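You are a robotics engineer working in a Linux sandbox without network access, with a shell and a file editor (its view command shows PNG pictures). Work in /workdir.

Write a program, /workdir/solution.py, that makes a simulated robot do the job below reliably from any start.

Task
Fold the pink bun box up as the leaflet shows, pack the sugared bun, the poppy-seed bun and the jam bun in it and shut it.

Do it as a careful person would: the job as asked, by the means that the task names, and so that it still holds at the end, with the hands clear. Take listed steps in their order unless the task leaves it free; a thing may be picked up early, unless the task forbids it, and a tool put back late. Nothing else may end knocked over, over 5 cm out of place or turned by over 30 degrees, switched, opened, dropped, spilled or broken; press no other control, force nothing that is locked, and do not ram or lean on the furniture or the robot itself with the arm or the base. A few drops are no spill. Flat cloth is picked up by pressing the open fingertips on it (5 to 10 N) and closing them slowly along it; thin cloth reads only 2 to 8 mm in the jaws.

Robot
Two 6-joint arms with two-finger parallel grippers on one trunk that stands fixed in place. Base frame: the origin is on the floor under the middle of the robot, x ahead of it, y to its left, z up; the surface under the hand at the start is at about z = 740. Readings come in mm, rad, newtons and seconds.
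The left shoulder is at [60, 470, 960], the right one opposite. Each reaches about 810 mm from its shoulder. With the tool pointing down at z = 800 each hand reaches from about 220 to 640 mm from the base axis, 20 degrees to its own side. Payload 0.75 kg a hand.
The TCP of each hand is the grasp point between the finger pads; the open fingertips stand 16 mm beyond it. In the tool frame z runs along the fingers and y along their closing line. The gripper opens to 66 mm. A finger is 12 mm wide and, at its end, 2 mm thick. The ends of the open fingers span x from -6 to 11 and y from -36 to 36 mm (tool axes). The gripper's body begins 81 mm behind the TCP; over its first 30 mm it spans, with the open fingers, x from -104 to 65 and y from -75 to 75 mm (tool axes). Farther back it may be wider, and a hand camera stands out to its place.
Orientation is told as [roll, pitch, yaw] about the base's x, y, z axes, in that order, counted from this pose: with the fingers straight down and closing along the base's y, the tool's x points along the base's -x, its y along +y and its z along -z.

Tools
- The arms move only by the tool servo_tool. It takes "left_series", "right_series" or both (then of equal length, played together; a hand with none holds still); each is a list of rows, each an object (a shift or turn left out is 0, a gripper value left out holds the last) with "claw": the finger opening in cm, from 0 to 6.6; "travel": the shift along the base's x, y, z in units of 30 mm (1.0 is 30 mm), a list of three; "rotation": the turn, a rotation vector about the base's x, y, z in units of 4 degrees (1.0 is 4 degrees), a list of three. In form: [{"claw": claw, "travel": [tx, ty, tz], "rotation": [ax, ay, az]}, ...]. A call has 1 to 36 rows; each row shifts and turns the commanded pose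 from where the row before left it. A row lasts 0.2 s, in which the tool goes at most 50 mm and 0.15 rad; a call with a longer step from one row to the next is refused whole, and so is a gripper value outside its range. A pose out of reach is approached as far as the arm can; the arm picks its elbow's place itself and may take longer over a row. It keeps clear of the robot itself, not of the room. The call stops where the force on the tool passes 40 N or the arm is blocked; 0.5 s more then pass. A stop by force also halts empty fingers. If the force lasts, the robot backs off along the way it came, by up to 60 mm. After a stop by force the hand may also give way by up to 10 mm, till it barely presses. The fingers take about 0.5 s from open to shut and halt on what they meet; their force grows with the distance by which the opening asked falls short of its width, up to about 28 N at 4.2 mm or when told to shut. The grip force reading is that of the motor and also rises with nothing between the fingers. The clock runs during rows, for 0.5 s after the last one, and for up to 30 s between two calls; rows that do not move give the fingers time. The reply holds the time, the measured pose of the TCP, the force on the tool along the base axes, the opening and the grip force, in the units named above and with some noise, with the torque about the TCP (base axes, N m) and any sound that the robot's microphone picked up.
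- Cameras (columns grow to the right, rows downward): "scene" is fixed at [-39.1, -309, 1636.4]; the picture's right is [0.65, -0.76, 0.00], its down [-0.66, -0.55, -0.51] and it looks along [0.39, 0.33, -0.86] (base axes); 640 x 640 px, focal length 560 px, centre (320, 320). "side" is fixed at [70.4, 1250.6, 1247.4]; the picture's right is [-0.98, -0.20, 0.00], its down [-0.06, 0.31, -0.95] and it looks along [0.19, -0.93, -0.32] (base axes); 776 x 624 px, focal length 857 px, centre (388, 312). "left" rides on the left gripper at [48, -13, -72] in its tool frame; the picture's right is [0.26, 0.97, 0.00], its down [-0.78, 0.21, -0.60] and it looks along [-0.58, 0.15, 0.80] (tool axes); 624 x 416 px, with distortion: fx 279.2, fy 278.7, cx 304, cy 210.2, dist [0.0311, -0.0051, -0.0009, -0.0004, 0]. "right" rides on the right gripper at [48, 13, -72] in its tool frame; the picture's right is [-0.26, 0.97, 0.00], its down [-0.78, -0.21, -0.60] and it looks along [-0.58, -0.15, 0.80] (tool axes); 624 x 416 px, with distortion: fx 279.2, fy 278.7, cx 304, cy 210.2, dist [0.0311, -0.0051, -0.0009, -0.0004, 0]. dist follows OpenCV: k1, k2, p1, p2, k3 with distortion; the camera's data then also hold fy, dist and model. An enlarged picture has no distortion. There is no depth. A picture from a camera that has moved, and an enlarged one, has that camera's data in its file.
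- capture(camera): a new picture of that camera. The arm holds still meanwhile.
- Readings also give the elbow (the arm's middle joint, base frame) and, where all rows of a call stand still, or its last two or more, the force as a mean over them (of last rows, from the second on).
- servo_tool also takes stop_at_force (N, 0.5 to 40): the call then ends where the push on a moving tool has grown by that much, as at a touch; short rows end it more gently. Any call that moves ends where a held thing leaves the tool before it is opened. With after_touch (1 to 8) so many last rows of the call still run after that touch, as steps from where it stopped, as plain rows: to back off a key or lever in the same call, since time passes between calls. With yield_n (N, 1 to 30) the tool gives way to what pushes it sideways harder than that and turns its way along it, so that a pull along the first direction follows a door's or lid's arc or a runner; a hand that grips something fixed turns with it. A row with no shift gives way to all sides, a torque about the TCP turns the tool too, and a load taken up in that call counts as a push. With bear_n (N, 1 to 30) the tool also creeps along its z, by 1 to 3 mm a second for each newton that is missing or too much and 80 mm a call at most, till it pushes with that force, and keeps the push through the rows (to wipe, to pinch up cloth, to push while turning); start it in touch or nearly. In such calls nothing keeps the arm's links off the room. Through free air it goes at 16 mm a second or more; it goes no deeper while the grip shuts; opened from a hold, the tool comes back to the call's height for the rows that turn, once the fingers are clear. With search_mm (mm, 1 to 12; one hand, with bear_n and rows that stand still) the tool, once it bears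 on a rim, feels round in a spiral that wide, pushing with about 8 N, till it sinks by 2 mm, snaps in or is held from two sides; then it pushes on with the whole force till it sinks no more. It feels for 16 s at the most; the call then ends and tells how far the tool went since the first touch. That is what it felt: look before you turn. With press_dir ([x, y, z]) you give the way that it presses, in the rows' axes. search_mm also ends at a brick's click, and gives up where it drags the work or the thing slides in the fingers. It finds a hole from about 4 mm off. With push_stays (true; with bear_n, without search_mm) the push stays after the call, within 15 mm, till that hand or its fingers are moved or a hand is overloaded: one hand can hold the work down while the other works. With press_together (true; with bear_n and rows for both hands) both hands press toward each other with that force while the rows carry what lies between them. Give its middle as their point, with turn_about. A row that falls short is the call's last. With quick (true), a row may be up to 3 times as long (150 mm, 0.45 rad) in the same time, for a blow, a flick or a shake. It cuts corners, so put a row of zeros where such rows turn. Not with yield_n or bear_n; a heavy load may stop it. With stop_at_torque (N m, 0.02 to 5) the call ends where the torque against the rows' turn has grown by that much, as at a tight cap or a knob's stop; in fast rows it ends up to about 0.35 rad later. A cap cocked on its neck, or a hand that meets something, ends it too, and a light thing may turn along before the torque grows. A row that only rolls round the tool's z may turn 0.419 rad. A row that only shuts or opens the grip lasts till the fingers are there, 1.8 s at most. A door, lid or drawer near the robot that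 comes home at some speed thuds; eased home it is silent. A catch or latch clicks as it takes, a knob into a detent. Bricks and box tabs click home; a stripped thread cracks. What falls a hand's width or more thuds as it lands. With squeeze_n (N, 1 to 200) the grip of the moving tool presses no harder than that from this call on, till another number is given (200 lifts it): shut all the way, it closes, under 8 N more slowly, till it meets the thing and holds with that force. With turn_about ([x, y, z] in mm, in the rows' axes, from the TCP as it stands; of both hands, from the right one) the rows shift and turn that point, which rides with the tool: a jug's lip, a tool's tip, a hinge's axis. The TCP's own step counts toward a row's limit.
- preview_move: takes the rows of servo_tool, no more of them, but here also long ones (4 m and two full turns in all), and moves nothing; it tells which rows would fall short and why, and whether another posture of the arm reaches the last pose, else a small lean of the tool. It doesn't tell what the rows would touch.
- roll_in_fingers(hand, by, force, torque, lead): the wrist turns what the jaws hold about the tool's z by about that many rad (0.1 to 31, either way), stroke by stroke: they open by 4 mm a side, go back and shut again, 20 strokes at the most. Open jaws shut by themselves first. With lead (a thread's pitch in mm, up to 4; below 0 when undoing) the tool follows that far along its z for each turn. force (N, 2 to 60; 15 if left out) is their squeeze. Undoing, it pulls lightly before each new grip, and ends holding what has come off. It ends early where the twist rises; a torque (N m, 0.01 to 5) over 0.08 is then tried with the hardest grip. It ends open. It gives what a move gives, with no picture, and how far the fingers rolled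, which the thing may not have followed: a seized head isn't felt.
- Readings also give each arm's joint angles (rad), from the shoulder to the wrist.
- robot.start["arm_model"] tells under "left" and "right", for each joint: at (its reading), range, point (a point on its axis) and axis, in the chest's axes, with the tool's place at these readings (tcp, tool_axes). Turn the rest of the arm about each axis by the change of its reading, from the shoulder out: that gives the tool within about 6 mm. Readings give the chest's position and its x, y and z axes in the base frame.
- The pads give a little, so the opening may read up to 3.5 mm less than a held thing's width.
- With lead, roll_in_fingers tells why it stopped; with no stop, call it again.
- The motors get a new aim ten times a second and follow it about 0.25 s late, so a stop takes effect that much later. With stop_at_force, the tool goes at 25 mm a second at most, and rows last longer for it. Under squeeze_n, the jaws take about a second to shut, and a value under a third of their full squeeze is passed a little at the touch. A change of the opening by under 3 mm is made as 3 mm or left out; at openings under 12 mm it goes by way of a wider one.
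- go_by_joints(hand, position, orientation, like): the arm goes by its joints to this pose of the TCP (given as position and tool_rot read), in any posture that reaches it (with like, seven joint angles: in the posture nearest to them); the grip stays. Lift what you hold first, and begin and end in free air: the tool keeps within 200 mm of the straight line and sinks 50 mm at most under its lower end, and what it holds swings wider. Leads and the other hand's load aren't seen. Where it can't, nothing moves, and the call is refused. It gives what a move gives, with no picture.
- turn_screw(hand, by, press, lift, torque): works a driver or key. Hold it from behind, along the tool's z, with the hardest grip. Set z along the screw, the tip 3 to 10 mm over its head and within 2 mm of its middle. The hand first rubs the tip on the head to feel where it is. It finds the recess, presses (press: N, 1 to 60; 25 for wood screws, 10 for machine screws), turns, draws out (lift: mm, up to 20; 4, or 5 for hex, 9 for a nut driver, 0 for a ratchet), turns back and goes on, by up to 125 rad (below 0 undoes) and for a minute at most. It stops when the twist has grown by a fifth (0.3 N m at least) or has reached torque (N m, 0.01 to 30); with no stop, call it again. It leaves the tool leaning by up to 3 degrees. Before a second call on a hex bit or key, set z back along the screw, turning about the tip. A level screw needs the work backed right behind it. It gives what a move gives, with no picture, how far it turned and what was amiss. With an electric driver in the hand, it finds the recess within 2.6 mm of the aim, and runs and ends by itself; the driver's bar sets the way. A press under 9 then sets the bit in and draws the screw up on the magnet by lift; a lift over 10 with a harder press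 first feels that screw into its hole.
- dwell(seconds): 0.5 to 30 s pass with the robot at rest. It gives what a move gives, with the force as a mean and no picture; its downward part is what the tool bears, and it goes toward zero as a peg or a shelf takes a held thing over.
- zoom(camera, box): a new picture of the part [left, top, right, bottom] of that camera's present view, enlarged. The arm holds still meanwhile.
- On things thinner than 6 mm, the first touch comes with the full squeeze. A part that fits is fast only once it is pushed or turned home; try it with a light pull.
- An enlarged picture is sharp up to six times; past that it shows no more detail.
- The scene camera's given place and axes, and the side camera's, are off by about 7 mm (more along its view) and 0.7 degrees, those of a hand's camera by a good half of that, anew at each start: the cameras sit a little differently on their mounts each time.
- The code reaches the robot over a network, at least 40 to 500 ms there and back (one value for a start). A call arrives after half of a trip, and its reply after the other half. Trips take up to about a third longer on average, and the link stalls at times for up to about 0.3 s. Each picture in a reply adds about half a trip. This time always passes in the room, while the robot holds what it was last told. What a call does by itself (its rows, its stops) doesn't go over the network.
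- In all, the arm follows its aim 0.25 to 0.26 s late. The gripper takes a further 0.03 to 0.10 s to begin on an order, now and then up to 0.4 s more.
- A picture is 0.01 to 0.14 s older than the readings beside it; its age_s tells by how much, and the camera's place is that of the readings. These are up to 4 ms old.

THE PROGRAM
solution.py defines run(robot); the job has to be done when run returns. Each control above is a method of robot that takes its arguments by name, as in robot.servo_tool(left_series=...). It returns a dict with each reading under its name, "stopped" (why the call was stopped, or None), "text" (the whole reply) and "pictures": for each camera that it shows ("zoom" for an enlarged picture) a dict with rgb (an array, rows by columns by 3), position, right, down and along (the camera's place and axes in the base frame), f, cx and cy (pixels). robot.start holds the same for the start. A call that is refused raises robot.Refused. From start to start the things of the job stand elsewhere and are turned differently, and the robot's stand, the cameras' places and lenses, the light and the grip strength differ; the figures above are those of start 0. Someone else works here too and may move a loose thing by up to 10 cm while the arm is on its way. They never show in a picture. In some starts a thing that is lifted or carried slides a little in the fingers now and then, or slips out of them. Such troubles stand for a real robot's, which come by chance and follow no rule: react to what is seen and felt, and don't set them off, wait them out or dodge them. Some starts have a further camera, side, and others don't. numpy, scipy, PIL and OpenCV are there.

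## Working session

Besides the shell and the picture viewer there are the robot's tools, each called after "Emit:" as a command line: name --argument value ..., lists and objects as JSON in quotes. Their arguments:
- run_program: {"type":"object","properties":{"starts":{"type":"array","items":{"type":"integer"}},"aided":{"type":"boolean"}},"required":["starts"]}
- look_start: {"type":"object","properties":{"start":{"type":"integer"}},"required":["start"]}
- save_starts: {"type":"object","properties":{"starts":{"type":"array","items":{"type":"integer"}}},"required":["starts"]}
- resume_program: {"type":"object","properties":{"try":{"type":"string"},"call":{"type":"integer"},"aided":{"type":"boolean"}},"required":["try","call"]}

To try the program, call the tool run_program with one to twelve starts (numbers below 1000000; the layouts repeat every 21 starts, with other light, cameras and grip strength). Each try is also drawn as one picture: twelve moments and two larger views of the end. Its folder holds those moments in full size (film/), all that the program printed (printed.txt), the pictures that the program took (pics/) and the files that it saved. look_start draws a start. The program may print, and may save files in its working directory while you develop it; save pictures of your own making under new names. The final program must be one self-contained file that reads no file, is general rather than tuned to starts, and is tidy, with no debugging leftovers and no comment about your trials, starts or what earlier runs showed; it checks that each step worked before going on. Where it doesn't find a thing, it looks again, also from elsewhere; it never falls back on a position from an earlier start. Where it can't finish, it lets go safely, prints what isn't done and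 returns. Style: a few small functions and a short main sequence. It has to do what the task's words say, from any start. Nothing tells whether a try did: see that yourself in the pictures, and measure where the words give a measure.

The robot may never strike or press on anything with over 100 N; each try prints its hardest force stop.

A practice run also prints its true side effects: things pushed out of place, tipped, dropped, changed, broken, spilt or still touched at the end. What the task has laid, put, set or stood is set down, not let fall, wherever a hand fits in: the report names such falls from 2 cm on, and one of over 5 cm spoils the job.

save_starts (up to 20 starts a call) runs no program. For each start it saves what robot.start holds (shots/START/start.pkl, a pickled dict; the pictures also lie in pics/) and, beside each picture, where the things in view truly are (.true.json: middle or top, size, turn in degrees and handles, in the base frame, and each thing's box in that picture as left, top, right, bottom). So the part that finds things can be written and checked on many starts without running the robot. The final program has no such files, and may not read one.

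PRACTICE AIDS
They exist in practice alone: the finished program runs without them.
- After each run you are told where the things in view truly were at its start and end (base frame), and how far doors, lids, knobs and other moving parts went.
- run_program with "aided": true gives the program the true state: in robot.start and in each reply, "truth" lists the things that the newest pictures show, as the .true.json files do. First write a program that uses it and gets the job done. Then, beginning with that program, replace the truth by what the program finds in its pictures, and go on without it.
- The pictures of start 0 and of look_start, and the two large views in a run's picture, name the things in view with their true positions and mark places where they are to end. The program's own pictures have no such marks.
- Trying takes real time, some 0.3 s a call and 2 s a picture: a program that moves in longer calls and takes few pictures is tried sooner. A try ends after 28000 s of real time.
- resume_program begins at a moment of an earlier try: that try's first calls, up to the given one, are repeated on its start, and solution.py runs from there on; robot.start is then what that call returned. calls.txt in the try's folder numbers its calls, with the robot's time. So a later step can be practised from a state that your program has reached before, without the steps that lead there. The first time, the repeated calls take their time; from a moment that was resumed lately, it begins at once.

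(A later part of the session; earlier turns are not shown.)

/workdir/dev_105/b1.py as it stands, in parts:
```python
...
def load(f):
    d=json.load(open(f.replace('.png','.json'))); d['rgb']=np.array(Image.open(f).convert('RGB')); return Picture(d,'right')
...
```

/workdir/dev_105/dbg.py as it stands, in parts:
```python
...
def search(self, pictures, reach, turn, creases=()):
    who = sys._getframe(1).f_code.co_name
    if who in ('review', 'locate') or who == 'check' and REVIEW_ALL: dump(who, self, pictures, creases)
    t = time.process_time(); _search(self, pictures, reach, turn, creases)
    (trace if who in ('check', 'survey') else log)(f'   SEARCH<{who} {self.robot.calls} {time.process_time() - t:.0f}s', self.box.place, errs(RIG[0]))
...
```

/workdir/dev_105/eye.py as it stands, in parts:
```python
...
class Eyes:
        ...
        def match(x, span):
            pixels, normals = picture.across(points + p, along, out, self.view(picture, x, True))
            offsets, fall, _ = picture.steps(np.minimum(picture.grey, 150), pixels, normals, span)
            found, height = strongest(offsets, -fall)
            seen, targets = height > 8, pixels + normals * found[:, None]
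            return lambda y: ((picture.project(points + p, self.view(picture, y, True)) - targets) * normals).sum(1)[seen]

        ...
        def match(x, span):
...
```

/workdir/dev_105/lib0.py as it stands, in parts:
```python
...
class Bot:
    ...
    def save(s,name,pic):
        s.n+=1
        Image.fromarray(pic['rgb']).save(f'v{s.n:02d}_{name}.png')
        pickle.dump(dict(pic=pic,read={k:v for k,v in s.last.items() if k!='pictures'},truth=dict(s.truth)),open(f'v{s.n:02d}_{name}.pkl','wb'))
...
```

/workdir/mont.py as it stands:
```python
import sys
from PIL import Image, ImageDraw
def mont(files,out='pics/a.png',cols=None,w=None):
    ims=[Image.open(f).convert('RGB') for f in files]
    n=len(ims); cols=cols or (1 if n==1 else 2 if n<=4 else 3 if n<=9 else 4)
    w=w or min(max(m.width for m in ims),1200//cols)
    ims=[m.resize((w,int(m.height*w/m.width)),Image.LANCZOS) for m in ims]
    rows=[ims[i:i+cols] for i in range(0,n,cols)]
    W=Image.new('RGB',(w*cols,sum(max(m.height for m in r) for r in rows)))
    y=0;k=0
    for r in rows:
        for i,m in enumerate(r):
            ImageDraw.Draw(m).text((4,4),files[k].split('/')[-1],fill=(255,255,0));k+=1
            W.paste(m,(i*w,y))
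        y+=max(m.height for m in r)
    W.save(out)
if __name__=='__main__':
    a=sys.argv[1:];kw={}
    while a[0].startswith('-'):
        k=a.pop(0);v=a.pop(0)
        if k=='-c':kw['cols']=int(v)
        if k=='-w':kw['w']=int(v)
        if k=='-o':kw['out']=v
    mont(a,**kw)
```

Emit:
run_program --starts '[312,313,314,315,316,317,318,319,320]'

```text
start 312: the program ran to its end; ended at 1810 s after 915 calls; force stops 0; side effects: none; picture: runs/106_start312/film.png
truly, at the start (base frame, mm): pink bun box middle [386.0, 114.0, 741.0], turned -123.0 degrees; sugared bun middle [573.0, -300.0, 762.0], turned -127.0 degrees; pink bun box inside top [390.0, 112.0, 742.0], turned -123.0 degrees; poppy-seed bun middle [505.0, -249.0, 762.0], turned -57.0 degrees; jam bun middle [436.0, -199.0, 762.0], turned 13.0 degrees; pink bun box front wall middle [316.0, 160.0, 741.0], turned to 0.0 degrees (shut 90.0, open 0.0); pink bun box right front ear middle [248.0, 52.0, 741.0], turned to -0.0 degrees (shut 90.0, open 0.0); pink bun box right outer wall middle [313.0, -1.0, 741.0], turned to -0.0 degrees (shut 90.0, open 0.0); pink bun box back wall middle [458.0, 69.0, 741.0], turned to -0.0 degrees (shut 90.0, open 0.0); pink bun box right wall top middle [295.0, -29.0, 741.0], turned to 0.0 degrees (shut 90.0, open 0.0); pink bun box left front ear middle [385.0, 266.0, 741.0], turned to -0.0 degrees (shut 90.0, open 0.0); pink bun box right back ear middle [388.0, -37.0, 741.0], turned to 0.0 degrees (shut 90.0, open 0.0); pink bun box left outer wall middle [460.0, 230.0, 741.0], turned to -0.0 degrees (shut 90.0, open 0.0); pink bun box right inner wall middle [277.0, -57.0, 741.0], turned to 0.0 degrees (shut 90.0, open 0.0);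 pink bun box left back ear middle [525.0, 177.0, 741.0], turned to 0.0 degrees (shut 90.0, open 0.0); pink bun box left wall top middle [478.0, 258.0, 741.0], turned to 0.0 degrees (shut 90.0, open 0.0)
truly, at the end (base frame, mm): pink bun box middle [366.0, 49.0, 741.0], turned -101.0 degrees; sugared bun middle [396.0, 104.0, 754.0], turned -127.0 degrees; pink bun box inside top [370.0, 48.0, 742.0], turned -101.0 degrees; poppy-seed bun middle [371.0, -13.0, 754.0], turned -72.0 degrees; jam bun middle [367.0, 50.0, 754.0], turned 0.0 degrees
truly, parts that move: pink bun box front wall turns from 90 (shut) to 0 (open) degrees: 0 at the start, 0 to 149.4 on the way, 89.2 at the end; pink bun box right front ear turns from 90 (shut) to 0 (open) degrees: -0 at the start, -26.9 to 168.6 on the way, 89.5 at the end; pink bun box right outer wall turns from 90 (shut) to 0 (open) degrees: -0 at the start, -0.2 to 90.5 on the way, 89.6 at the end; pink bun box back wall turns from 90 (shut) to 0 (open) degrees: -0 at the start, -0.2 to 91.2 on the way, 91.1 at the end; pink bun box right wall top turns from 90 (shut) to 0 (open) degrees: 0 at the start, -1.4 to 90.1 on the way, 88.3 at the end; pink bun box left front ear turns from 90 (shut) to 0 (open) degrees: -0 at the start, -27.7 to 171.2 on the way, 89.5 at the end; pink bun box right back ear turns from 90 (shut) to 0 (open) degrees: 0 at the start, 0 to 172 on the way, 89.5 at the end; pink bun box left outer wall turns from 90 (shut) to 0 (open) degrees: -0 at the start, -0.2 to 90.5 on the way, 89.6 at the end
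The box is folded, packed and shut.

start 313: the program ran to its end; ended at 1526 s after 830 calls; force stops 0; side effects: none; picture: runs/106_start313/film.png
truly, at the start (base frame, mm): pink bun box middle [432.0, 194.0, 741.0], turned -78.0 degrees; sugared bun middle [608.0, -232.0, 762.0], turned 172.0 degrees; pink bun box inside top [436.0, 195.0, 742.0], turned -78.0 degrees; poppy-seed bun middle [619.0, -148.0, 762.0], turned -118.0 degrees; jam bun middle [631.0, -63.0, 762.0], turned -48.0 degrees; pink bun box front wall middle [349.0, 176.0, 741.0], turned to 0.0 degrees (shut 90.0, open 0.0); pink bun box left front ear middle [324.0, 301.0, 741.0], turned to -0.0 degrees (shut 90.0, open 0.0); pink bun box right front ear middle [377.0, 53.0, 741.0], turned to -0.0 degrees (shut 90.0, open 0.0); pink bun box left outer wall middle [403.0, 328.0, 741.0], turned to -0.0 degrees (shut 90.0, open 0.0); pink bun box right outer wall middle [461.0, 60.0, 741.0], turned to -0.0 degrees (shut 90.0, open 0.0); pink bun box left wall top middle [396.0, 361.0, 741.0], turned to 0.0 degrees (shut 90.0, open 0.0); pink bun box back wall middle [514.0, 212.0, 741.0], turned to -0.0 degrees (shut 90.0, open 0.0); pink bun box right wall top middle [468.0, 28.0, 741.0], turned to 0.0 degrees (shut 90.0, open 0.0); pink bun box right inner wall middle [475.0, -4.0, 741.0], turned to 0.0 degrees (shut 90.0, open 0.0); pink bun box left inner wall middle [389.0, 393.0, 741.0], turned to 0.0 degrees (shut 90.0, open 0.0); pink bun box left back ear middle [486.0, 336.0, 741.0], turned to 0.0 degrees (shut 90.0, open 0.0)
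truly, at the end (base frame, mm): pink bun box middle [360.0, 55.0, 741.0], turned -102.0 degrees; sugared bun middle [390.0, 108.0, 754.0], turned 157.0 degrees; pink bun box inside top [364.0, 54.0, 742.0], turned -102.0 degrees; poppy-seed bun middle [366.0, -7.0, 754.0], turned -133.0 degrees; jam bun middle [358.0, 58.0, 754.0], turned -87.0 degrees
truly, parts that move: pink bun box front wall turns from 90 (shut) to 0 (open) degrees: 0 at the start, 0 to 149.2 on the way, 89.4 at the end; pink bun box left front ear turns from 90 (shut) to 0 (open) degrees: -0 at the start, -27.5 to 172 on the way, 89.5 at the end; pink bun box right front ear turns from 90 (shut) to 0 (open) degrees: -0 at the start, -27.5 to 168.6 on the way, 89.5 at the end; pink bun box left outer wall turns from 90 (shut) to 0 (open) degrees: -0 at the start, -1.4 to 90.6 on the way, 89.6 at the end; pink bun box right outer wall turns from 90 (shut) to 0 (open) degrees: -0 at the start, -0.2 to 90.4 on the way, 89.6 at the end; pink bun box left wall top turns from 90 (shut) to 0 (open) degrees: 0 at the start, -0.2 to 87.6 on the way, 86.1 at the end; pink bun box back wall turns from 90 (shut) to 0 (open) degrees: -0 at the start, -0.2 to 91.2 on the way, 91 at the end; pink bun box right wall top turns from 90 (shut) to 0 (open) degrees: 0 at the start, -0.2 to 94 on the way, 92.5 at the end
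The box is folded, packed and shut.

start 314: the program ran to its end; ended at 1599 s after 889 calls; force stops 0; side effects: none; picture: runs/106_start314/film.png
truly, at the start (base frame, mm): pink bun box middle [344.0, 169.0, 741.0], turned -115.0 degrees; sugared bun middle [555.0, -178.0, 762.0], turned -34.0 degrees; pink bun box inside top [348.0, 167.0, 742.0], turned -115.0 degrees; poppy-seed bun middle [507.0, -249.0, 762.0], turned 36.0 degrees; jam bun middle [460.0, -319.0, 762.0], turned 106.0 degrees; pink bun box right outer wall middle [287.0, 45.0, 741.0], turned to -0.0 degrees (shut 90.0, open 0.0); pink bun box right back ear middle [366.0, 19.0, 741.0], turned to 0.0 degrees (shut 90.0, open 0.0); pink bun box back wall middle [421.0, 134.0, 741.0], turned to -0.0 degrees (shut 90.0, open 0.0); pink bun box right wall top middle [273.0, 14.0, 741.0], turned to 0.0 degrees (shut 90.0, open 0.0); pink bun box right front ear middle [216.0, 88.0, 741.0], turned to -0.0 degrees (shut 90.0, open 0.0); pink bun box right inner wall middle [259.0, -15.0, 741.0], turned to 0.0 degrees (shut 90.0, open 0.0); pink bun box front wall middle [268.0, 204.0, 741.0], turned to 0.0 degrees (shut 90.0, open 0.0); pink bun box right lid wing middle [447.0, -11.0, 741.0], turned to 0.0 degrees (shut 90.0, open 0.0); pink bun box lid middle [497.0, 99.0, 741.0], turned to -0.0 degrees (shut 90.0, open 0.0); pink bun box left back ear middle [473.0, 250.0, 741.0], turned to 0.0 degrees (shut 90.0, open 0.0); pink bun box left outer wall middle [402.0, 293.0, 741.0], turned to -0.0 degrees (shut 90.0, open 0.0)
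truly, at the end (base frame, mm): pink bun box middle [353.0, 47.0, 741.0], turned -95.0 degrees; sugared bun middle [377.0, 106.0, 754.0], turned -56.0 degrees; pink bun box inside top [357.0, 46.0, 742.0], turned -95.0 degrees; poppy-seed bun middle [369.0, -11.0, 754.0], turned 12.0 degrees; jam bun middle [356.0, 49.0, 754.0], turned 96.0 degrees; checked towel middle [319.0, 572.0, 760.0], its own corners [[288.0, 641.0, 741.0], [412.0, 592.0, 741.0], [434.0, 497.0, 741.0], [216.0, 552.0, 742.0]], 22% lying open
truly, parts that move: pink bun box right outer wall turns from 90 (shut) to 0 (open) degrees: -0 at the start, -0.1 to 90.4 on the way, 89.6 at the end; pink bun box right back ear turns from 90 (shut) to 0 (open) degrees: 0 at the start, 0 to 164.4 on the way, 89.5 at the end; pink bun box back wall turns from 90 (shut) to 0 (open) degrees: -0 at the start, -0.1 to 91.2 on the way, 91.1 at the end; pink bun box right wall top turns from 90 (shut) to 0 (open) degrees: 0 at the start, 0 to 90.6 on the way, 88.6 at the end; pink bun box right front ear turns from 90 (shut) to 0 (open) degrees: -0 at the start, -27.8 to 170.5 on the way, 89.5 at the end; pink bun box right inner wall turns from 90 (shut) to 0 (open) degrees: 0 at the start, -0.2 to 155.8 on the way, 90.8 at the end; pink bun box front wall turns from 90 (shut) to 0 (open) degrees: 0 at the start, 0 to 149.9 on the way, 89.3 at the end; pink bun box right lid wing turns from 90 (shut) to 0 (open) degrees: 0 at the start, 0 to 172 on the way, 103.2 at the end
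The box is folded, packed and shut.

start 315: the program ran to its end; ended at 1572 s after 875 calls; force stops 0; side effects: none; picture: runs/106_start315/film.png
truly, at the start (base frame, mm): pink bun box middle [282.0, 162.0, 741.0], turned -104.0 degrees; sugared bun middle [297.0, -202.0, 762.0], turned 97.0 degrees; pink bun box inside top [286.0, 162.0, 742.0], turned -104.0 degrees; poppy-seed bun middle [381.0, -192.0, 762.0], turned 167.0 degrees; jam bun middle [465.0, -182.0, 762.0], turned -123.0 degrees; pink bun box back wall middle [364.0, 142.0, 741.0], turned to -0.0 degrees (shut 90.0, open 0.0); pink bun box right back ear middle [332.0, 19.0, 741.0], turned to 0.0 degrees (shut 90.0, open 0.0); pink bun box front wall middle [200.0, 183.0, 741.0], turned to 0.0 degrees (shut 90.0, open 0.0); pink bun box right outer wall middle [249.0, 30.0, 741.0], turned to -0.0 degrees (shut 90.0, open 0.0); pink bun box lid middle [445.0, 122.0, 741.0], turned to -0.0 degrees (shut 90.0, open 0.0); pink bun box left back ear middle [393.0, 266.0, 741.0], turned to 0.0 degrees (shut 90.0, open 0.0); pink bun box right wall top middle [241.0, -3.0, 741.0], turned to 0.0 degrees (shut 90.0, open 0.0); pink bun box left outer wall middle [315.0, 295.0, 741.0], turned to -0.0 degrees (shut 90.0, open 0.0); bun platter middle [381.0, -192.0, 745.0], turned -83.0 degrees; pink bun box right lid wing middle [417.0, 4.0, 741.0], turned to 0.0 degrees (shut 90.0, open 0.0); pink bun box right front ear middle [171.0, 59.0, 741.0], turned to -0.0 degrees (shut 90.0, open 0.0)
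truly, at the end (base frame, mm): pink bun box middle [347.0, 48.0, 741.0], turned -95.0 degrees; sugared bun middle [373.0, 104.0, 754.0], turned 148.0 degrees; pink bun box inside top [351.0, 47.0, 742.0], turned -95.0 degrees; poppy-seed bun middle [361.0, -11.0, 754.0], turned 157.0 degrees; jam bun middle [347.0, 49.0, 754.0], turned -149.0 degrees; checked towel middle [319.0, 622.0, 760.0], its own corners [[289.0, 691.0, 741.0], [413.0, 641.0, 741.0], [435.0, 547.0, 741.0], [216.0, 602.0, 742.0]], 22% lying open
truly, parts that move: pink bun box back wall turns from 90 (shut) to 0 (open) degrees: -0 at the start, -0.2 to 91.2 on the way, 91.2 at the end; pink bun box right back ear turns from 90 (shut) to 0 (open) degrees: 0 at the start, 0 to 168.1 on the way, 89.5 at the end; pink bun box front wall turns from 90 (shut) to 0 (open) degrees: 0 at the start, 0 to 148.8 on the way, 89.2 at the end; pink bun box right outer wall turns from 90 (shut) to 0 (open) degrees: -0 at the start, -0.2 to 90.4 on the way, 89.6 at the end; pink bun box lid turns from 90 (shut) to 0 (open) degrees: -0 at the start, -5.1 to 91.1 on the way, 91 at the end; pink bun box left back ear turns from 90 (shut) to 0 (open) degrees: 0 at the start, 0 to 166.7 on the way, 89.5 at the end; pink bun box right wall top turns from 90 (shut) to 0 (open) degrees: 0 at the start, -0.8 to 93 on the way, 89.5 at the end; pink bun box left outer wall turns from 90 (shut) to 0 (open) degrees: -0 at the start, -0.4 to 90.4 on the way, 89.6 at the end
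The box is folded, packed and shut.

start 316: the program ran to its end; ended at 1648 s after 914 calls; force stops 0; side effects: none; picture: runs/106_start316/film.png
truly, at the start (base frame, mm): pink bun box middle [366.0, 112.0, 741.0], turned -69.0 degrees; sugared bun middle [385.0, -185.0, 762.0], turned 82.0 degrees; pink bun box inside top [370.0, 114.0, 742.0], turned -69.0 degrees; poppy-seed bun middle [469.0, -197.0, 762.0], turned 152.0 degrees; jam bun middle [553.0, -209.0, 762.0], turned -138.0 degrees; bun platter middle [469.0, -197.0, 745.0], turned -98.0 degrees; pink bun box right inner wall middle [439.0, -77.0, 741.0], turned to 0.0 degrees (shut 90.0, open 0.0); pink bun box right wall top middle [427.0, -47.0, 741.0], turned to 0.0 degrees (shut 90.0, open 0.0); pink bun box right front ear middle [334.0, -36.0, 741.0], turned to -0.0 degrees (shut 90.0, open 0.0); pink bun box front wall middle [287.0, 82.0, 741.0], turned to 0.0 degrees (shut 90.0, open 0.0); pink bun box right outer wall middle [415.0, -16.0, 741.0], turned to -0.0 degrees (shut 90.0, open 0.0); pink bun box back wall middle [445.0, 143.0, 741.0], turned to -0.0 degrees (shut 90.0, open 0.0); pink bun box left outer wall middle [317.0, 240.0, 741.0], turned to -0.0 degrees (shut 90.0, open 0.0); pink bun box left front ear middle [243.0, 201.0, 741.0], turned to -0.0 degrees (shut 90.0, open 0.0); pink bun box left back ear middle [398.0, 260.0, 741.0], turned to 0.0 degrees (shut 90.0, open 0.0); pink bun box left wall top middle [305.0, 271.0, 741.0], turned to 0.0 degrees (shut 90.0, open 0.0)
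truly, at the end (base frame, mm): pink bun box middle [365.0, 56.0, 741.0], turned -98.0 degrees; sugared bun middle [393.0, 114.0, 754.0], turned 66.0 degrees; pink bun box inside top [369.0, 55.0, 742.0], turned -98.0 degrees; poppy-seed bun middle [374.0, -6.0, 754.0], turned 138.0 degrees; jam bun middle [365.0, 59.0, 754.0], turned -154.0 degrees
truly, parts that move: pink bun box right inner wall turns from 90 (shut) to 0 (open) degrees: 0 at the start, -0.4 to 155.7 on the way, 89.5 at the end; pink bun box right wall top turns from 90 (shut) to 0 (open) degrees: 0 at the start, -2.4 to 92.1 on the way, 89.9 at the end; pink bun box right front ear turns from 90 (shut) to 0 (open) degrees: -0 at the start, -27.7 to 169.7 on the way, 89.5 at the end; pink bun box front wall turns from 90 (shut) to 0 (open) degrees: 0 at the start, 0 to 149.6 on the way, 89.2 at the end; pink bun box right outer wall turns from 90 (shut) to 0 (open) degrees: -0 at the start, -0.1 to 90.4 on the way, 89.6 at the end; pink bun box back wall turns from 90 (shut) to 0 (open) degrees: -0 at the start, -0.1 to 91.2 on the way, 91.2 at the end; pink bun box left outer wall turns from 90 (shut) to 0 (open) degrees: -0 at the start, -0.5 to 90.5 on the way, 89.6 at the end; pink bun box left front ear turns from 90 (shut) to 0 (open) degrees: -0 at the start, -27.7 to 172 on the way, 89.5 at the end
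The box is folded, packed and shut.

start 317: the program ran to its end; ended at 1483 s after 805 calls; force stops 0; side effects: none; picture: runs/106_start317/film.png
truly, at the start (base frame, mm): pink bun box middle [312.0, 71.0, 741.0], turned -63.0 degrees; sugared bun middle [445.0, -251.0, 762.0], turned 23.0 degrees; pink bun box inside top [316.0, 72.0, 742.0], turned -63.0 degrees; poppy-seed bun middle [478.0, -330.0, 762.0], turned 93.0 degrees; jam bun middle [511.0, -408.0, 762.0], turned 163.0 degrees; bun platter middle [478.0, -330.0, 745.0], turned -157.0 degrees; pink bun box front wall middle [237.0, 33.0, 741.0], turned to 0.0 degrees (shut 90.0, open 0.0); bun box leaflet middle [741.0, -331.0, 883.0], turned -90.0 degrees; pink bun box right front ear middle [295.0, -80.0, 741.0], turned to -0.0 degrees (shut 90.0, open 0.0); pink bun box right outer wall middle [374.0, -52.0, 741.0], turned to -0.0 degrees (shut 90.0, open 0.0); pink bun box back wall middle [388.0, 109.0, 741.0], turned to -0.0 degrees (shut 90.0, open 0.0); pink bun box right wall top middle [389.0, -82.0, 741.0], turned to 0.0 degrees (shut 90.0, open 0.0); pink bun box left front ear middle [181.0, 147.0, 741.0], turned to -0.0 degrees (shut 90.0, open 0.0); pink bun box right back ear middle [443.0, -6.0, 741.0], turned to 0.0 degrees (shut 90.0, open 0.0); pink bun box left outer wall middle [251.0, 193.0, 741.0], turned to -0.0 degrees (shut 90.0, open 0.0); pink bun box right inner wall middle [404.0, -111.0, 741.0], turned to 0.0 degrees (shut 90.0, open 0.0)
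truly, at the end (base frame, mm): pink bun box middle [357.0, 57.0, 741.0], turned -92.0 degrees; sugared bun middle [381.0, 116.0, 754.0], turned 14.0 degrees; pink bun box inside top [361.0, 57.0, 742.0], turned -92.0 degrees; poppy-seed bun middle [374.0, -3.0, 754.0], turned 85.0 degrees; jam bun middle [359.0, 57.0, 754.0], turned 170.0 degrees
truly, parts that move: pink bun box front wall turns from 90 (shut) to 0 (open) degrees: 0 at the start, 0 to 147.4 on the way, 89.3 at the end; pink bun box right front ear turns from 90 (shut) to 0 (open) degrees: -0 at the start, -24.5 to 170.7 on the way, 89.5 at the end; pink bun box right outer wall turns from 90 (shut) to 0 (open) degrees: -0 at the start, -0.2 to 90.5 on the way, 89.6 at the end; pink bun box back wall turns from 90 (shut) to 0 (open) degrees: -0 at the start, -0.2 to 91.2 on the way, 91.1 at the end; pink bun box right wall top turns from 90 (shut) to 0 (open) degrees: 0 at the start, -0.1 to 91.3 on the way, 89.4 at the end; pink bun box left front ear turns from 90 (shut) to 0 (open) degrees: -0 at the start, -22.5 to 171 on the way, 89.5 at the end; pink bun box right back ear turns from 90 (shut) to 0 (open) degrees: 0 at the start, 0 to 168.6 on the way, 89.5 at the end; pink bun box left outer wall turns from 90 (shut) to 0 (open) degrees: -0 at the start, -0.4 to 90.5 on the way, 89.6 at the end
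The box is folded, packed and shut.

start 318: the program ran to its end; ended at 1836 s after 962 calls; force stops 0; side effects: none; picture: runs/106_start318/film.png
truly, at the start (base frame, mm): pink bun box middle [382.0, 265.0, 741.0], turned -87.0 degrees; sugared bun middle [379.0, -98.0, 762.0], turned 72.0 degrees; pink bun box inside top [386.0, 265.0, 742.0], turned -87.0 degrees; poppy-seed bun middle [460.0, -123.0, 762.0], turned 142.0 degrees; jam bun middle [541.0, -149.0, 762.0], turned -148.0 degrees; pink bun box back wall middle [466.0, 269.0, 741.0], turned to -0.0 degrees (shut 90.0, open 0.0); pink bun box right outer wall middle [388.0, 128.0, 741.0], turned to -0.0 degrees (shut 90.0, open 0.0); pink bun box right back ear middle [471.0, 142.0, 741.0], turned to 0.0 degrees (shut 90.0, open 0.0); pink bun box front wall middle [298.0, 261.0, 741.0], turned to 0.0 degrees (shut 90.0, open 0.0); pink bun box right wall top middle [390.0, 95.0, 741.0], turned to 0.0 degrees (shut 90.0, open 0.0); pink bun box lid middle [549.0, 273.0, 741.0], turned to -0.0 degrees (shut 90.0, open 0.0); pink bun box right front ear middle [305.0, 134.0, 741.0], turned to -0.0 degrees (shut 90.0, open 0.0); pink bun box right lid wing middle [556.0, 153.0, 741.0], turned to 0.0 degrees (shut 90.0, open 0.0); pink bun box left back ear middle [458.0, 396.0, 741.0], turned to 0.0 degrees (shut 90.0, open 0.0); pink bun box left outer wall middle [375.0, 402.0, 741.0], turned to -0.0 degrees (shut 90.0, open 0.0); pink bun box right inner wall middle [391.0, 62.0, 741.0], turned to 0.0 degrees (shut 90.0, open 0.0)
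truly, at the end (base frame, mm): pink bun box middle [346.0, 70.0, 741.0], turned -94.0 degrees; sugared bun middle [374.0, 130.0, 754.0], turned 66.0 degrees; pink bun box inside top [350.0, 70.0, 742.0], turned -94.0 degrees; poppy-seed bun middle [364.0, 11.0, 754.0], turned 136.0 degrees; jam bun middle [353.0, 71.0, 754.0], turned -157.0 degrees; checked towel middle [369.0, 672.0, 760.0], its own corners [[338.0, 741.0, 741.0], [462.0, 692.0, 741.0], [484.0, 597.0, 741.0], [266.0, 652.0, 742.0]], 22% lying open
truly, parts that move: pink bun box back wall turns from 90 (shut) to 0 (open) degrees: -0 at the start, -0.1 to 91.2 on the way, 91.1 at the end; pink bun box right outer wall turns from 90 (shut) to 0 (open) degrees: -0 at the start, -0.1 to 90.3 on the way, 89.6 at the end; pink bun box right back ear turns from 90 (shut) to 0 (open) degrees: 0 at the start, 0 to 169.5 on the way, 89.5 at the end; pink bun box front wall turns from 90 (shut) to 0 (open) degrees: 0 at the start, 0 to 151.4 on the way, 89.3 at the end; pink bun box right wall top turns from 90 (shut) to 0 (open) degrees: 0 at the start, -0.1 to 93 on the way, 90 at the end; pink bun box lid turns from 90 (shut) to 0 (open) degrees: -0 at the start, -3.8 to 91.2 on the way, 91.1 at the end; pink bun box right front ear turns from 90 (shut) to 0 (open) degrees: -0 at the start, -38.8 to 170.8 on the way, 89.5 at the end; pink bun box right lid wing turns from 90 (shut) to 0 (open) degrees: 0 at the start, 0 to 172 on the way, 103.2 at the end
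The box is folded, packed and shut.

start 319: the program ran to its end; ended at 1760 s after 952 calls; force stops 0; side effects: none; picture: runs/106_start319/film.png
truly, at the start (base frame, mm): pink bun box middle [336.0, 70.0, 741.0], turned -129.0 degrees; sugared bun middle [573.0, -305.0, 762.0], turned -120.0 degrees; pink bun box inside top [340.0, 67.0, 742.0], turned -129.0 degrees; poppy-seed bun middle [499.0, -262.0, 762.0], turned -50.0 degrees; jam bun middle [426.0, -220.0, 762.0], turned 20.0 degrees; pink bun box front wall middle [271.0, 122.0, 741.0], turned to -0.0 degrees (shut 90.0, open 0.0); pink bun box back wall middle [403.0, 17.0, 741.0], turned to -0.0 degrees (shut 90.0, open 0.0); pink bun box left outer wall middle [422.0, 177.0, 741.0], turned to -0.0 degrees (shut 90.0, open 0.0); pink bun box left front ear middle [351.0, 221.0, 741.0], turned to -0.0 degrees (shut 90.0, open 0.0); pink bun box left back ear middle [480.0, 117.0, 741.0], turned to -0.0 degrees (shut 90.0, open 0.0); pink bun box left wall top middle [443.0, 203.0, 741.0], turned to 0.0 degrees (shut 90.0, open 0.0); pink bun box right outer wall middle [251.0, -38.0, 741.0], turned to -0.0 degrees (shut 90.0, open 0.0); pink bun box right front ear middle [193.0, 22.0, 741.0], turned to -0.0 degrees (shut 90.0, open 0.0); pink bun box right back ear middle [322.0, -81.0, 741.0], turned to -0.0 degrees (shut 90.0, open 0.0); pink bun box lid middle [468.0, -35.0, 741.0], turned to 0.0 degrees (shut 90.0, open 0.0); pink bun box left inner wall middle [463.0, 228.0, 741.0], turned to 0.0 degrees (shut 90.0, open 0.0)
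truly, at the end (base frame, mm): pink bun box middle [359.0, 37.0, 741.0], turned -98.0 degrees; sugared bun middle [386.0, 94.0, 754.0], turned -132.0 degrees; pink bun box inside top [363.0, 36.0, 742.0], turned -98.0 degrees; poppy-seed bun middle [368.0, -25.0, 754.0], turned -62.0 degrees; jam bun middle [360.0, 39.0, 754.0], turned 8.0 degrees; checked towel middle [319.0, 521.0, 760.0], its own corners [[288.0, 591.0, 741.0], [412.0, 542.0, 741.0], [438.0, 447.0, 741.0], [216.0, 502.0, 742.0]], 23% lying open
truly, parts that move: pink bun box front wall turns from 90 (shut) to 0 (open) degrees: -0 at the start, -0 to 150.3 on the way, 89.4 at the end; pink bun box back wall turns from 90 (shut) to 0 (open) degrees: -0 at the start, -0.1 to 91.2 on the way, 91 at the end; pink bun box left outer wall turns from 90 (shut) to 0 (open) degrees: -0 at the start, -0.5 to 90.4 on the way, 89.6 at the end; pink bun box left front ear turns from 90 (shut) to 0 (open) degrees: -0 at the start, -27.7 to 171.2 on the way, 89.5 at the end; pink bun box left back ear turns from 90 (shut) to 0 (open) degrees: -0 at the start, -0 to 169.8 on the way, 89.6 at the end; pink bun box left wall top turns from 90 (shut) to 0 (open) degrees: 0 at the start, -0.2 to 87.9 on the way, 86.4 at the end; pink bun box right outer wall turns from 90 (shut) to 0 (open) degrees: -0 at the start, -0.2 to 90.4 on the way, 89.6 at the end; pink bun box right front ear turns from 90 (shut) to 0 (open) degrees: -0 at the start, -27.7 to 171.8 on the way, 89.5 at the end
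The box is folded, packed and shut.

start 320: the program ran to its end; ended at 1856 s after 945 calls; force stops 0; side effects: none; picture: runs/106_start320/film.png
truly, at the start (base frame, mm): pink bun box middle [301.0, 163.0, 741.0], turned -117.0 degrees; sugared bun middle [413.0, -176.0, 762.0], turned 8.0 degrees; pink bun box inside top [305.0, 161.0, 742.0], turned -117.0 degrees; poppy-seed bun middle [426.0, -260.0, 762.0], turned 78.0 degrees; jam bun middle [438.0, -344.0, 762.0], turned 148.0 degrees; pink bun box back wall middle [377.0, 125.0, 741.0], turned to -0.0 degrees (shut 90.0, open 0.0); pink bun box right back ear middle [318.0, 12.0, 741.0], turned to 0.0 degrees (shut 90.0, open 0.0); pink bun box lid middle [451.0, 87.0, 741.0], turned to -0.0 degrees (shut 90.0, open 0.0); pink bun box right outer wall middle [239.0, 41.0, 741.0], turned to -0.0 degrees (shut 90.0, open 0.0); pink bun box right lid wing middle [397.0, -21.0, 741.0], turned to 0.0 degrees (shut 90.0, open 0.0); pink bun box right wall top middle [224.0, 11.0, 741.0], turned to 0.0 degrees (shut 90.0, open 0.0); pink bun box front wall middle [226.0, 201.0, 741.0], turned to 0.0 degrees (shut 90.0, open 0.0); pink bun box right inner wall middle [209.0, -18.0, 741.0], turned to 0.0 degrees (shut 90.0, open 0.0); pink bun box left back ear middle [433.0, 239.0, 741.0], turned to 0.0 degrees (shut 90.0, open 0.0); pink bun box right front ear middle [170.0, 87.0, 741.0], turned to -0.0 degrees (shut 90.0, open 0.0); pink bun box tuck flap middle [522.0, 51.0, 741.0], turned to -0.0 degrees (shut 90.0, open 0.0)
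truly, at the end (base frame, mm): pink bun box middle [357.0, 65.0, 741.0], turned -99.0 degrees; sugared bun middle [387.0, 121.0, 754.0], turned -19.0 degrees; pink bun box inside top [361.0, 64.0, 742.0], turned -99.0 degrees; poppy-seed bun middle [365.0, 3.0, 754.0], turned 70.0 degrees; jam bun middle [360.0, 65.0, 754.0], turned 137.0 degrees; checked towel middle [319.0, 572.0, 760.0], its own corners [[288.0, 641.0, 741.0], [412.0, 592.0, 741.0], [434.0, 497.0, 741.0], [216.0, 552.0, 742.0]], 22% lying open
truly, parts that move: pink bun box back wall turns from 90 (shut) to 0 (open) degrees: -0 at the start, -0.1 to 91.2 on the way, 91.1 at the end; pink bun box right back ear turns from 90 (shut) to 0 (open) degrees: 0 at the start, 0 to 168.6 on the way, 89.5 at the end; pink bun box lid turns from 90 (shut) to 0 (open) degrees: -0 at the start, -4.5 to 91.2 on the way, 91.2 at the end; pink bun box right outer wall turns from 90 (shut) to 0 (open) degrees: -0 at the start, -0.1 to 90.5 on the way, 89.6 at the end; pink bun box right lid wing turns from 90 (shut) to 0 (open) degrees: 0 at the start, 0 to 172 on the way, 103.2 at the end; pink bun box right wall top turns from 90 (shut) to 0 (open) degrees: 0 at the start, -0.4 to 89 on the way, 86.9 at the end; pink bun box front wall turns from 90 (shut) to 0 (open) degrees: 0 at the start, 0 to 150 on the way, 89.3 at the end; pink bun box right inner wall turns from 90 (shut) to 0 (open) degrees: 0 at the start, -0.3 to 155.8 on the way, 92.4 at the end
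The box is folded, packed and shut.
```

```bash
cd /workdir; cat > ends.py <<'EOF'
import glob,sys,numpy as np,cv2
from PIL import Image,ImageDraw
ds=sorted(glob.glob(f'runs/{sys.argv[1]}_*'))
W=Image.new('RGB',(1200,300*((len(ds)+3)//4)))
for k,d in enumerate(ds):
    f=sorted(glob.glob(d+'/film/*.png'))[-1]
    im=Image.open(f).convert('RGB'); a=np.asarray(im).astype(float)
    g=a.mean(2)+15; pink=(a[...,0]-a[...,1])/g; yel=(a[...,1]-a[...,2])/g
    m=cv2.morphologyEx(((pink>0.15)&(yel<0.3*pink)).astype(np.uint8),cv2.MORPH_CLOSE,np.ones((9,9)))
    n,l,s,c=cv2.connectedComponentsWithStats(m); i=1+s[1:,4].argmax(); x,y=c[i]; h=int(max(s[i,2],s[i,3])*0.75)
    t=im.crop((int(x-h),int(y-h),int(x+h),int(y+h))).resize((300,300),Image.LANCZOS); ImageDraw.Draw(t).text((4,4),d[-3:],fill=(255,255,0))
    W.paste(t,(k%4*300,k//4*300))
W.save('pics/a.png')
EOF
python3 ends.py 106
```

```text
(no output)
```

View /workdir/pics/a.png

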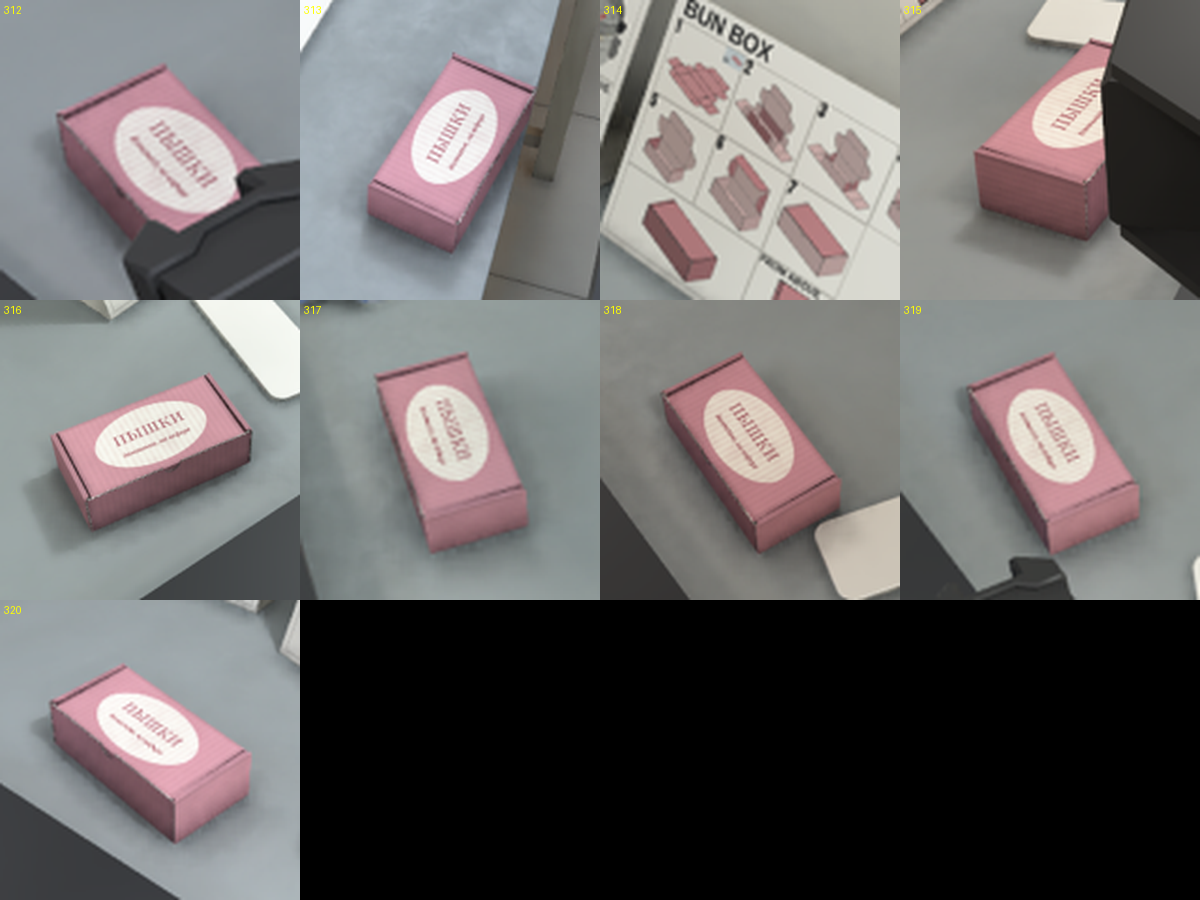

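View /workdir/pics/leaf.png

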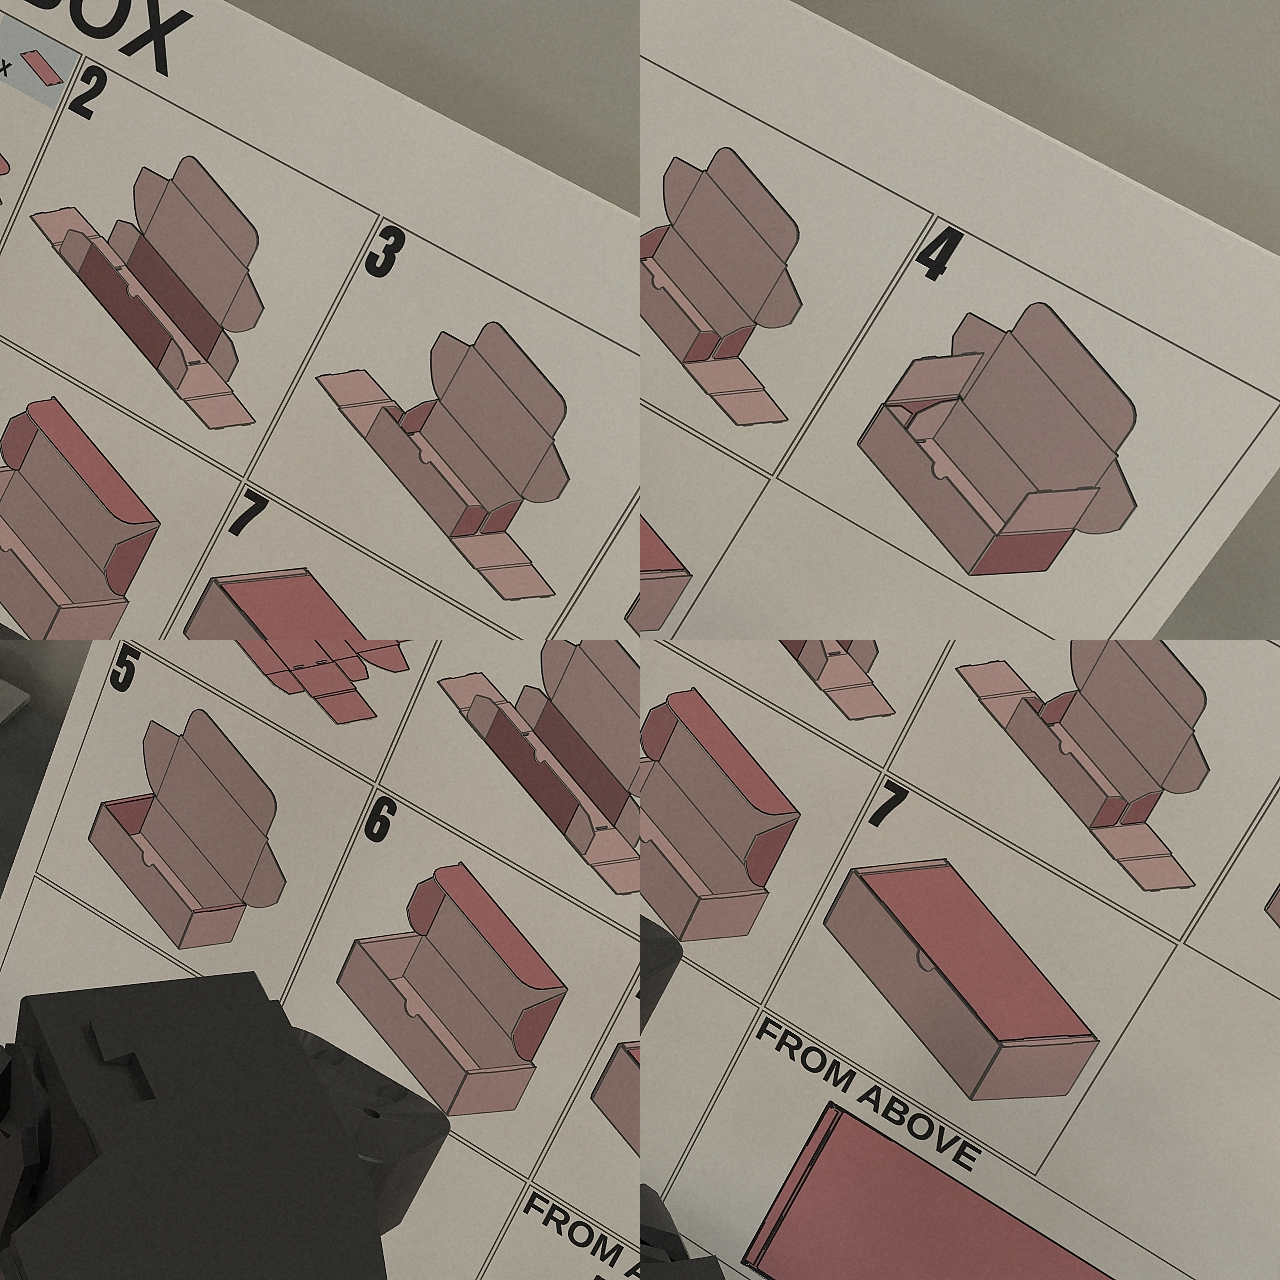

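```bash
cd /workdir; ls shots | sort -n | tr '\n' ' '; ls shots/16/pics; ls runs | grep "start16$"; python3 mont.py -c 2 $(ls runs/106_start314/film/*.png | tail -1) $(ls runs/106_start315/film/*.png | tail -1) shots/16/pics/*right.png shots/16/pics/*left.png
```

```text
0 1 2 3 4 5 6 7 8 9 10 11 12 13 14 15 16 17 18 19 20 21 22 23 24 25 26 27 28 29 30 31 32 33 34 35 36 37 38 39 40 41 42 43 44 45 46 47 48 49 50 51 52 53 54 55 56 57 58 79 100 000_left.json
000_left.png
000_left.true.json
000_right.json
000_right.png
000_right.true.json
000_scene.json
000_scene.png
000_scene.true.json
000_side.json
000_side.png
000_side.true.json
085_start16
```

View /workdir/pics/a.png

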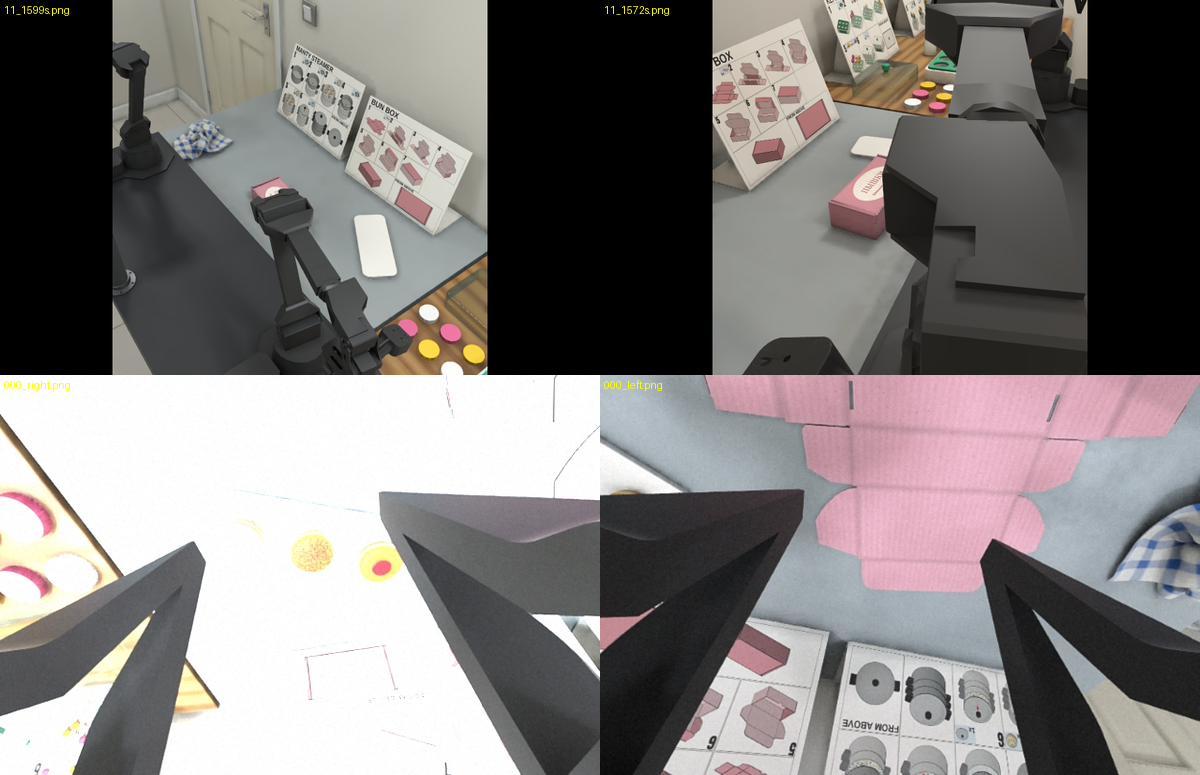

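```bash
cd /workdir; ls runs/085_start16 runs/085_start16/pics | head -40; python3 - <<'EOF'
import glob,numpy as np
from PIL import Image
out=[]
for f in glob.glob('shots/*/pics/000_*.png'):
    a=np.asarray(Image.open(f).convert('RGB')); out.append(((a.min(2)>245).mean(),(a.max(2)>250).mean(),np.percentile(a.mean(2),80),f))
out.sort(reverse=True)
for o in out[:6]: print(np.round(o[:3],2),o[3])
out.sort(key=lambda o:o[2])
for o in out[:4]: print(np.round(o[:3],2),o[3])
print(len(out))
EOF
```

```text
runs/085_start16:
calls.txt
film
film.png
log.txt
pics
printed.txt
solution.py
trace.txt
v01_9right.png
v02_9scene.png
v03_27right.png
v04_31right.png
v05_35right.png
v06_39right.png
v07_43right.png
v08_trouble.png
v09_trouble.png
v10_trouble.png
v11_towel.png

runs/085_start16/pics:
000_left.json
000_left.png
000_right.json
000_right.png
000_scene.json
000_scene.png
000_side.json
000_side.png
005_left.json
005_left.png
007_right.json
007_right.png
008_right.json
008_right.png
009_right.json
009_right.png
010_scene.json
010_scene.png
[  0.65   0.69 255.  ] shots/16/pics/000_right.png
[9.0000e-02 1.9000e-01 2.2367e+02] shots/58/pics/000_right.png
[5.0000e-02 1.5000e-01 2.1167e+02] shots/4/pics/000_left.png
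[5.00e-02 7.00e-02 2.17e+02] shots/24/pics/000_right.png
[4.0000e-02 6.0000e-02 1.8567e+02] shots/40/pics/000_right.png
[4.0000e-02 7.0000e-02 2.0467e+02] shots/27/pics/000_right.png
[  0.     0.   134.67] shots/11/pics/000_scene.png
[  0.     0.   136.33] shots/46/pics/000_scene.png
[  0.     0.   136.33] shots/19/pics/000_right.png
[  0.     0.   137.33] shots/41/pics/000_side.png
244
```

```bash
cd /workdir; python3 mont.py -c 3 runs/085_start16/pics/00[0789]_right.png runs/085_start16/v03_27right.png runs/085_start16/v06_39right.png shots/58/pics/000_right.png shots/4/pics/000_left.png shots/24/pics/000_right.png
```

```text
(no output)
```

View /workdir/pics/a.png

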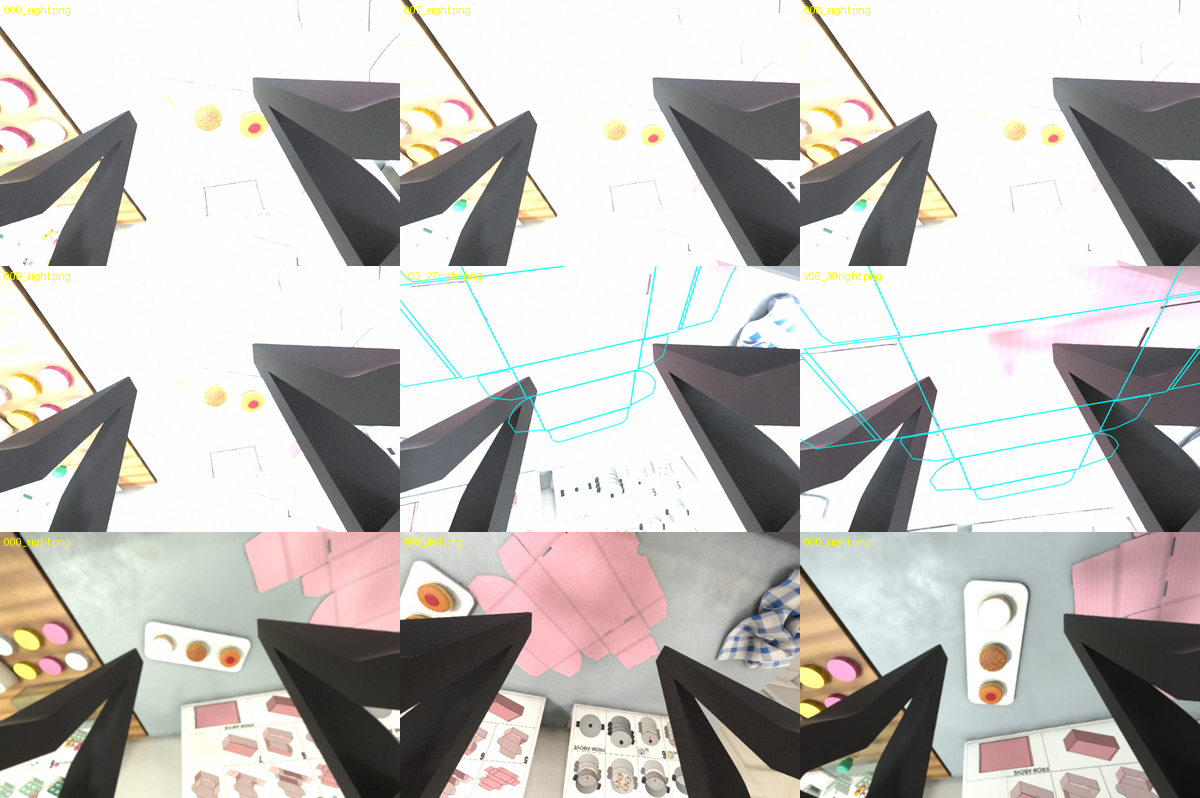

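```bash
cd /workdir; python3 - <<'EOF'
import glob,re,json,numpy as np
def init(l):
    T={}
    for f in glob.glob(f'shots/{l}/pics/*.true.json'):
        d=json.load(open(f)); d=d if isinstance(d,list) else d.get('things',d.get('truth'))
        for t in d: T[t['name']]=np.array(t['centre'])
    return T
I=[init(l) for l in range(21)]
n=nb=0
for f in sorted(glob.glob('runs/*/log.txt')):
    if int(f[5:8])<92: continue
    s=int(re.search(r'start(\d+)',f)[1]); T=I[s%21]; seen=set()
    for l in open(f):
        if l.startswith('OK 0 '):
            p=np.array(re.search(r'\[([^\]]*)\]',l)[1].split(),float); n+=1
            if np.linalg.norm(p-T['pink bun box'])>4: print(f,'box',p,T['pink bun box'])
        m=re.match(r'\s+bun (\S+) \[([^\]]*)\]',l)
        if m and m[1] not in seen and m[1]+' bun' in T:
            seen.add(m[1]); p=np.array(m[2].split(),float); nb+=1
            if np.linalg.norm(p-T[m[1]+' bun'])>12: print(f,m[1],p,T[m[1]+' bun'])
print(n,nb)
EOF
```

```text
Traceback (most recent call last):
  File "<stdin>", line 8, in <module>
  File "<stdin>", line 6, in init
KeyError: 'centre'
```

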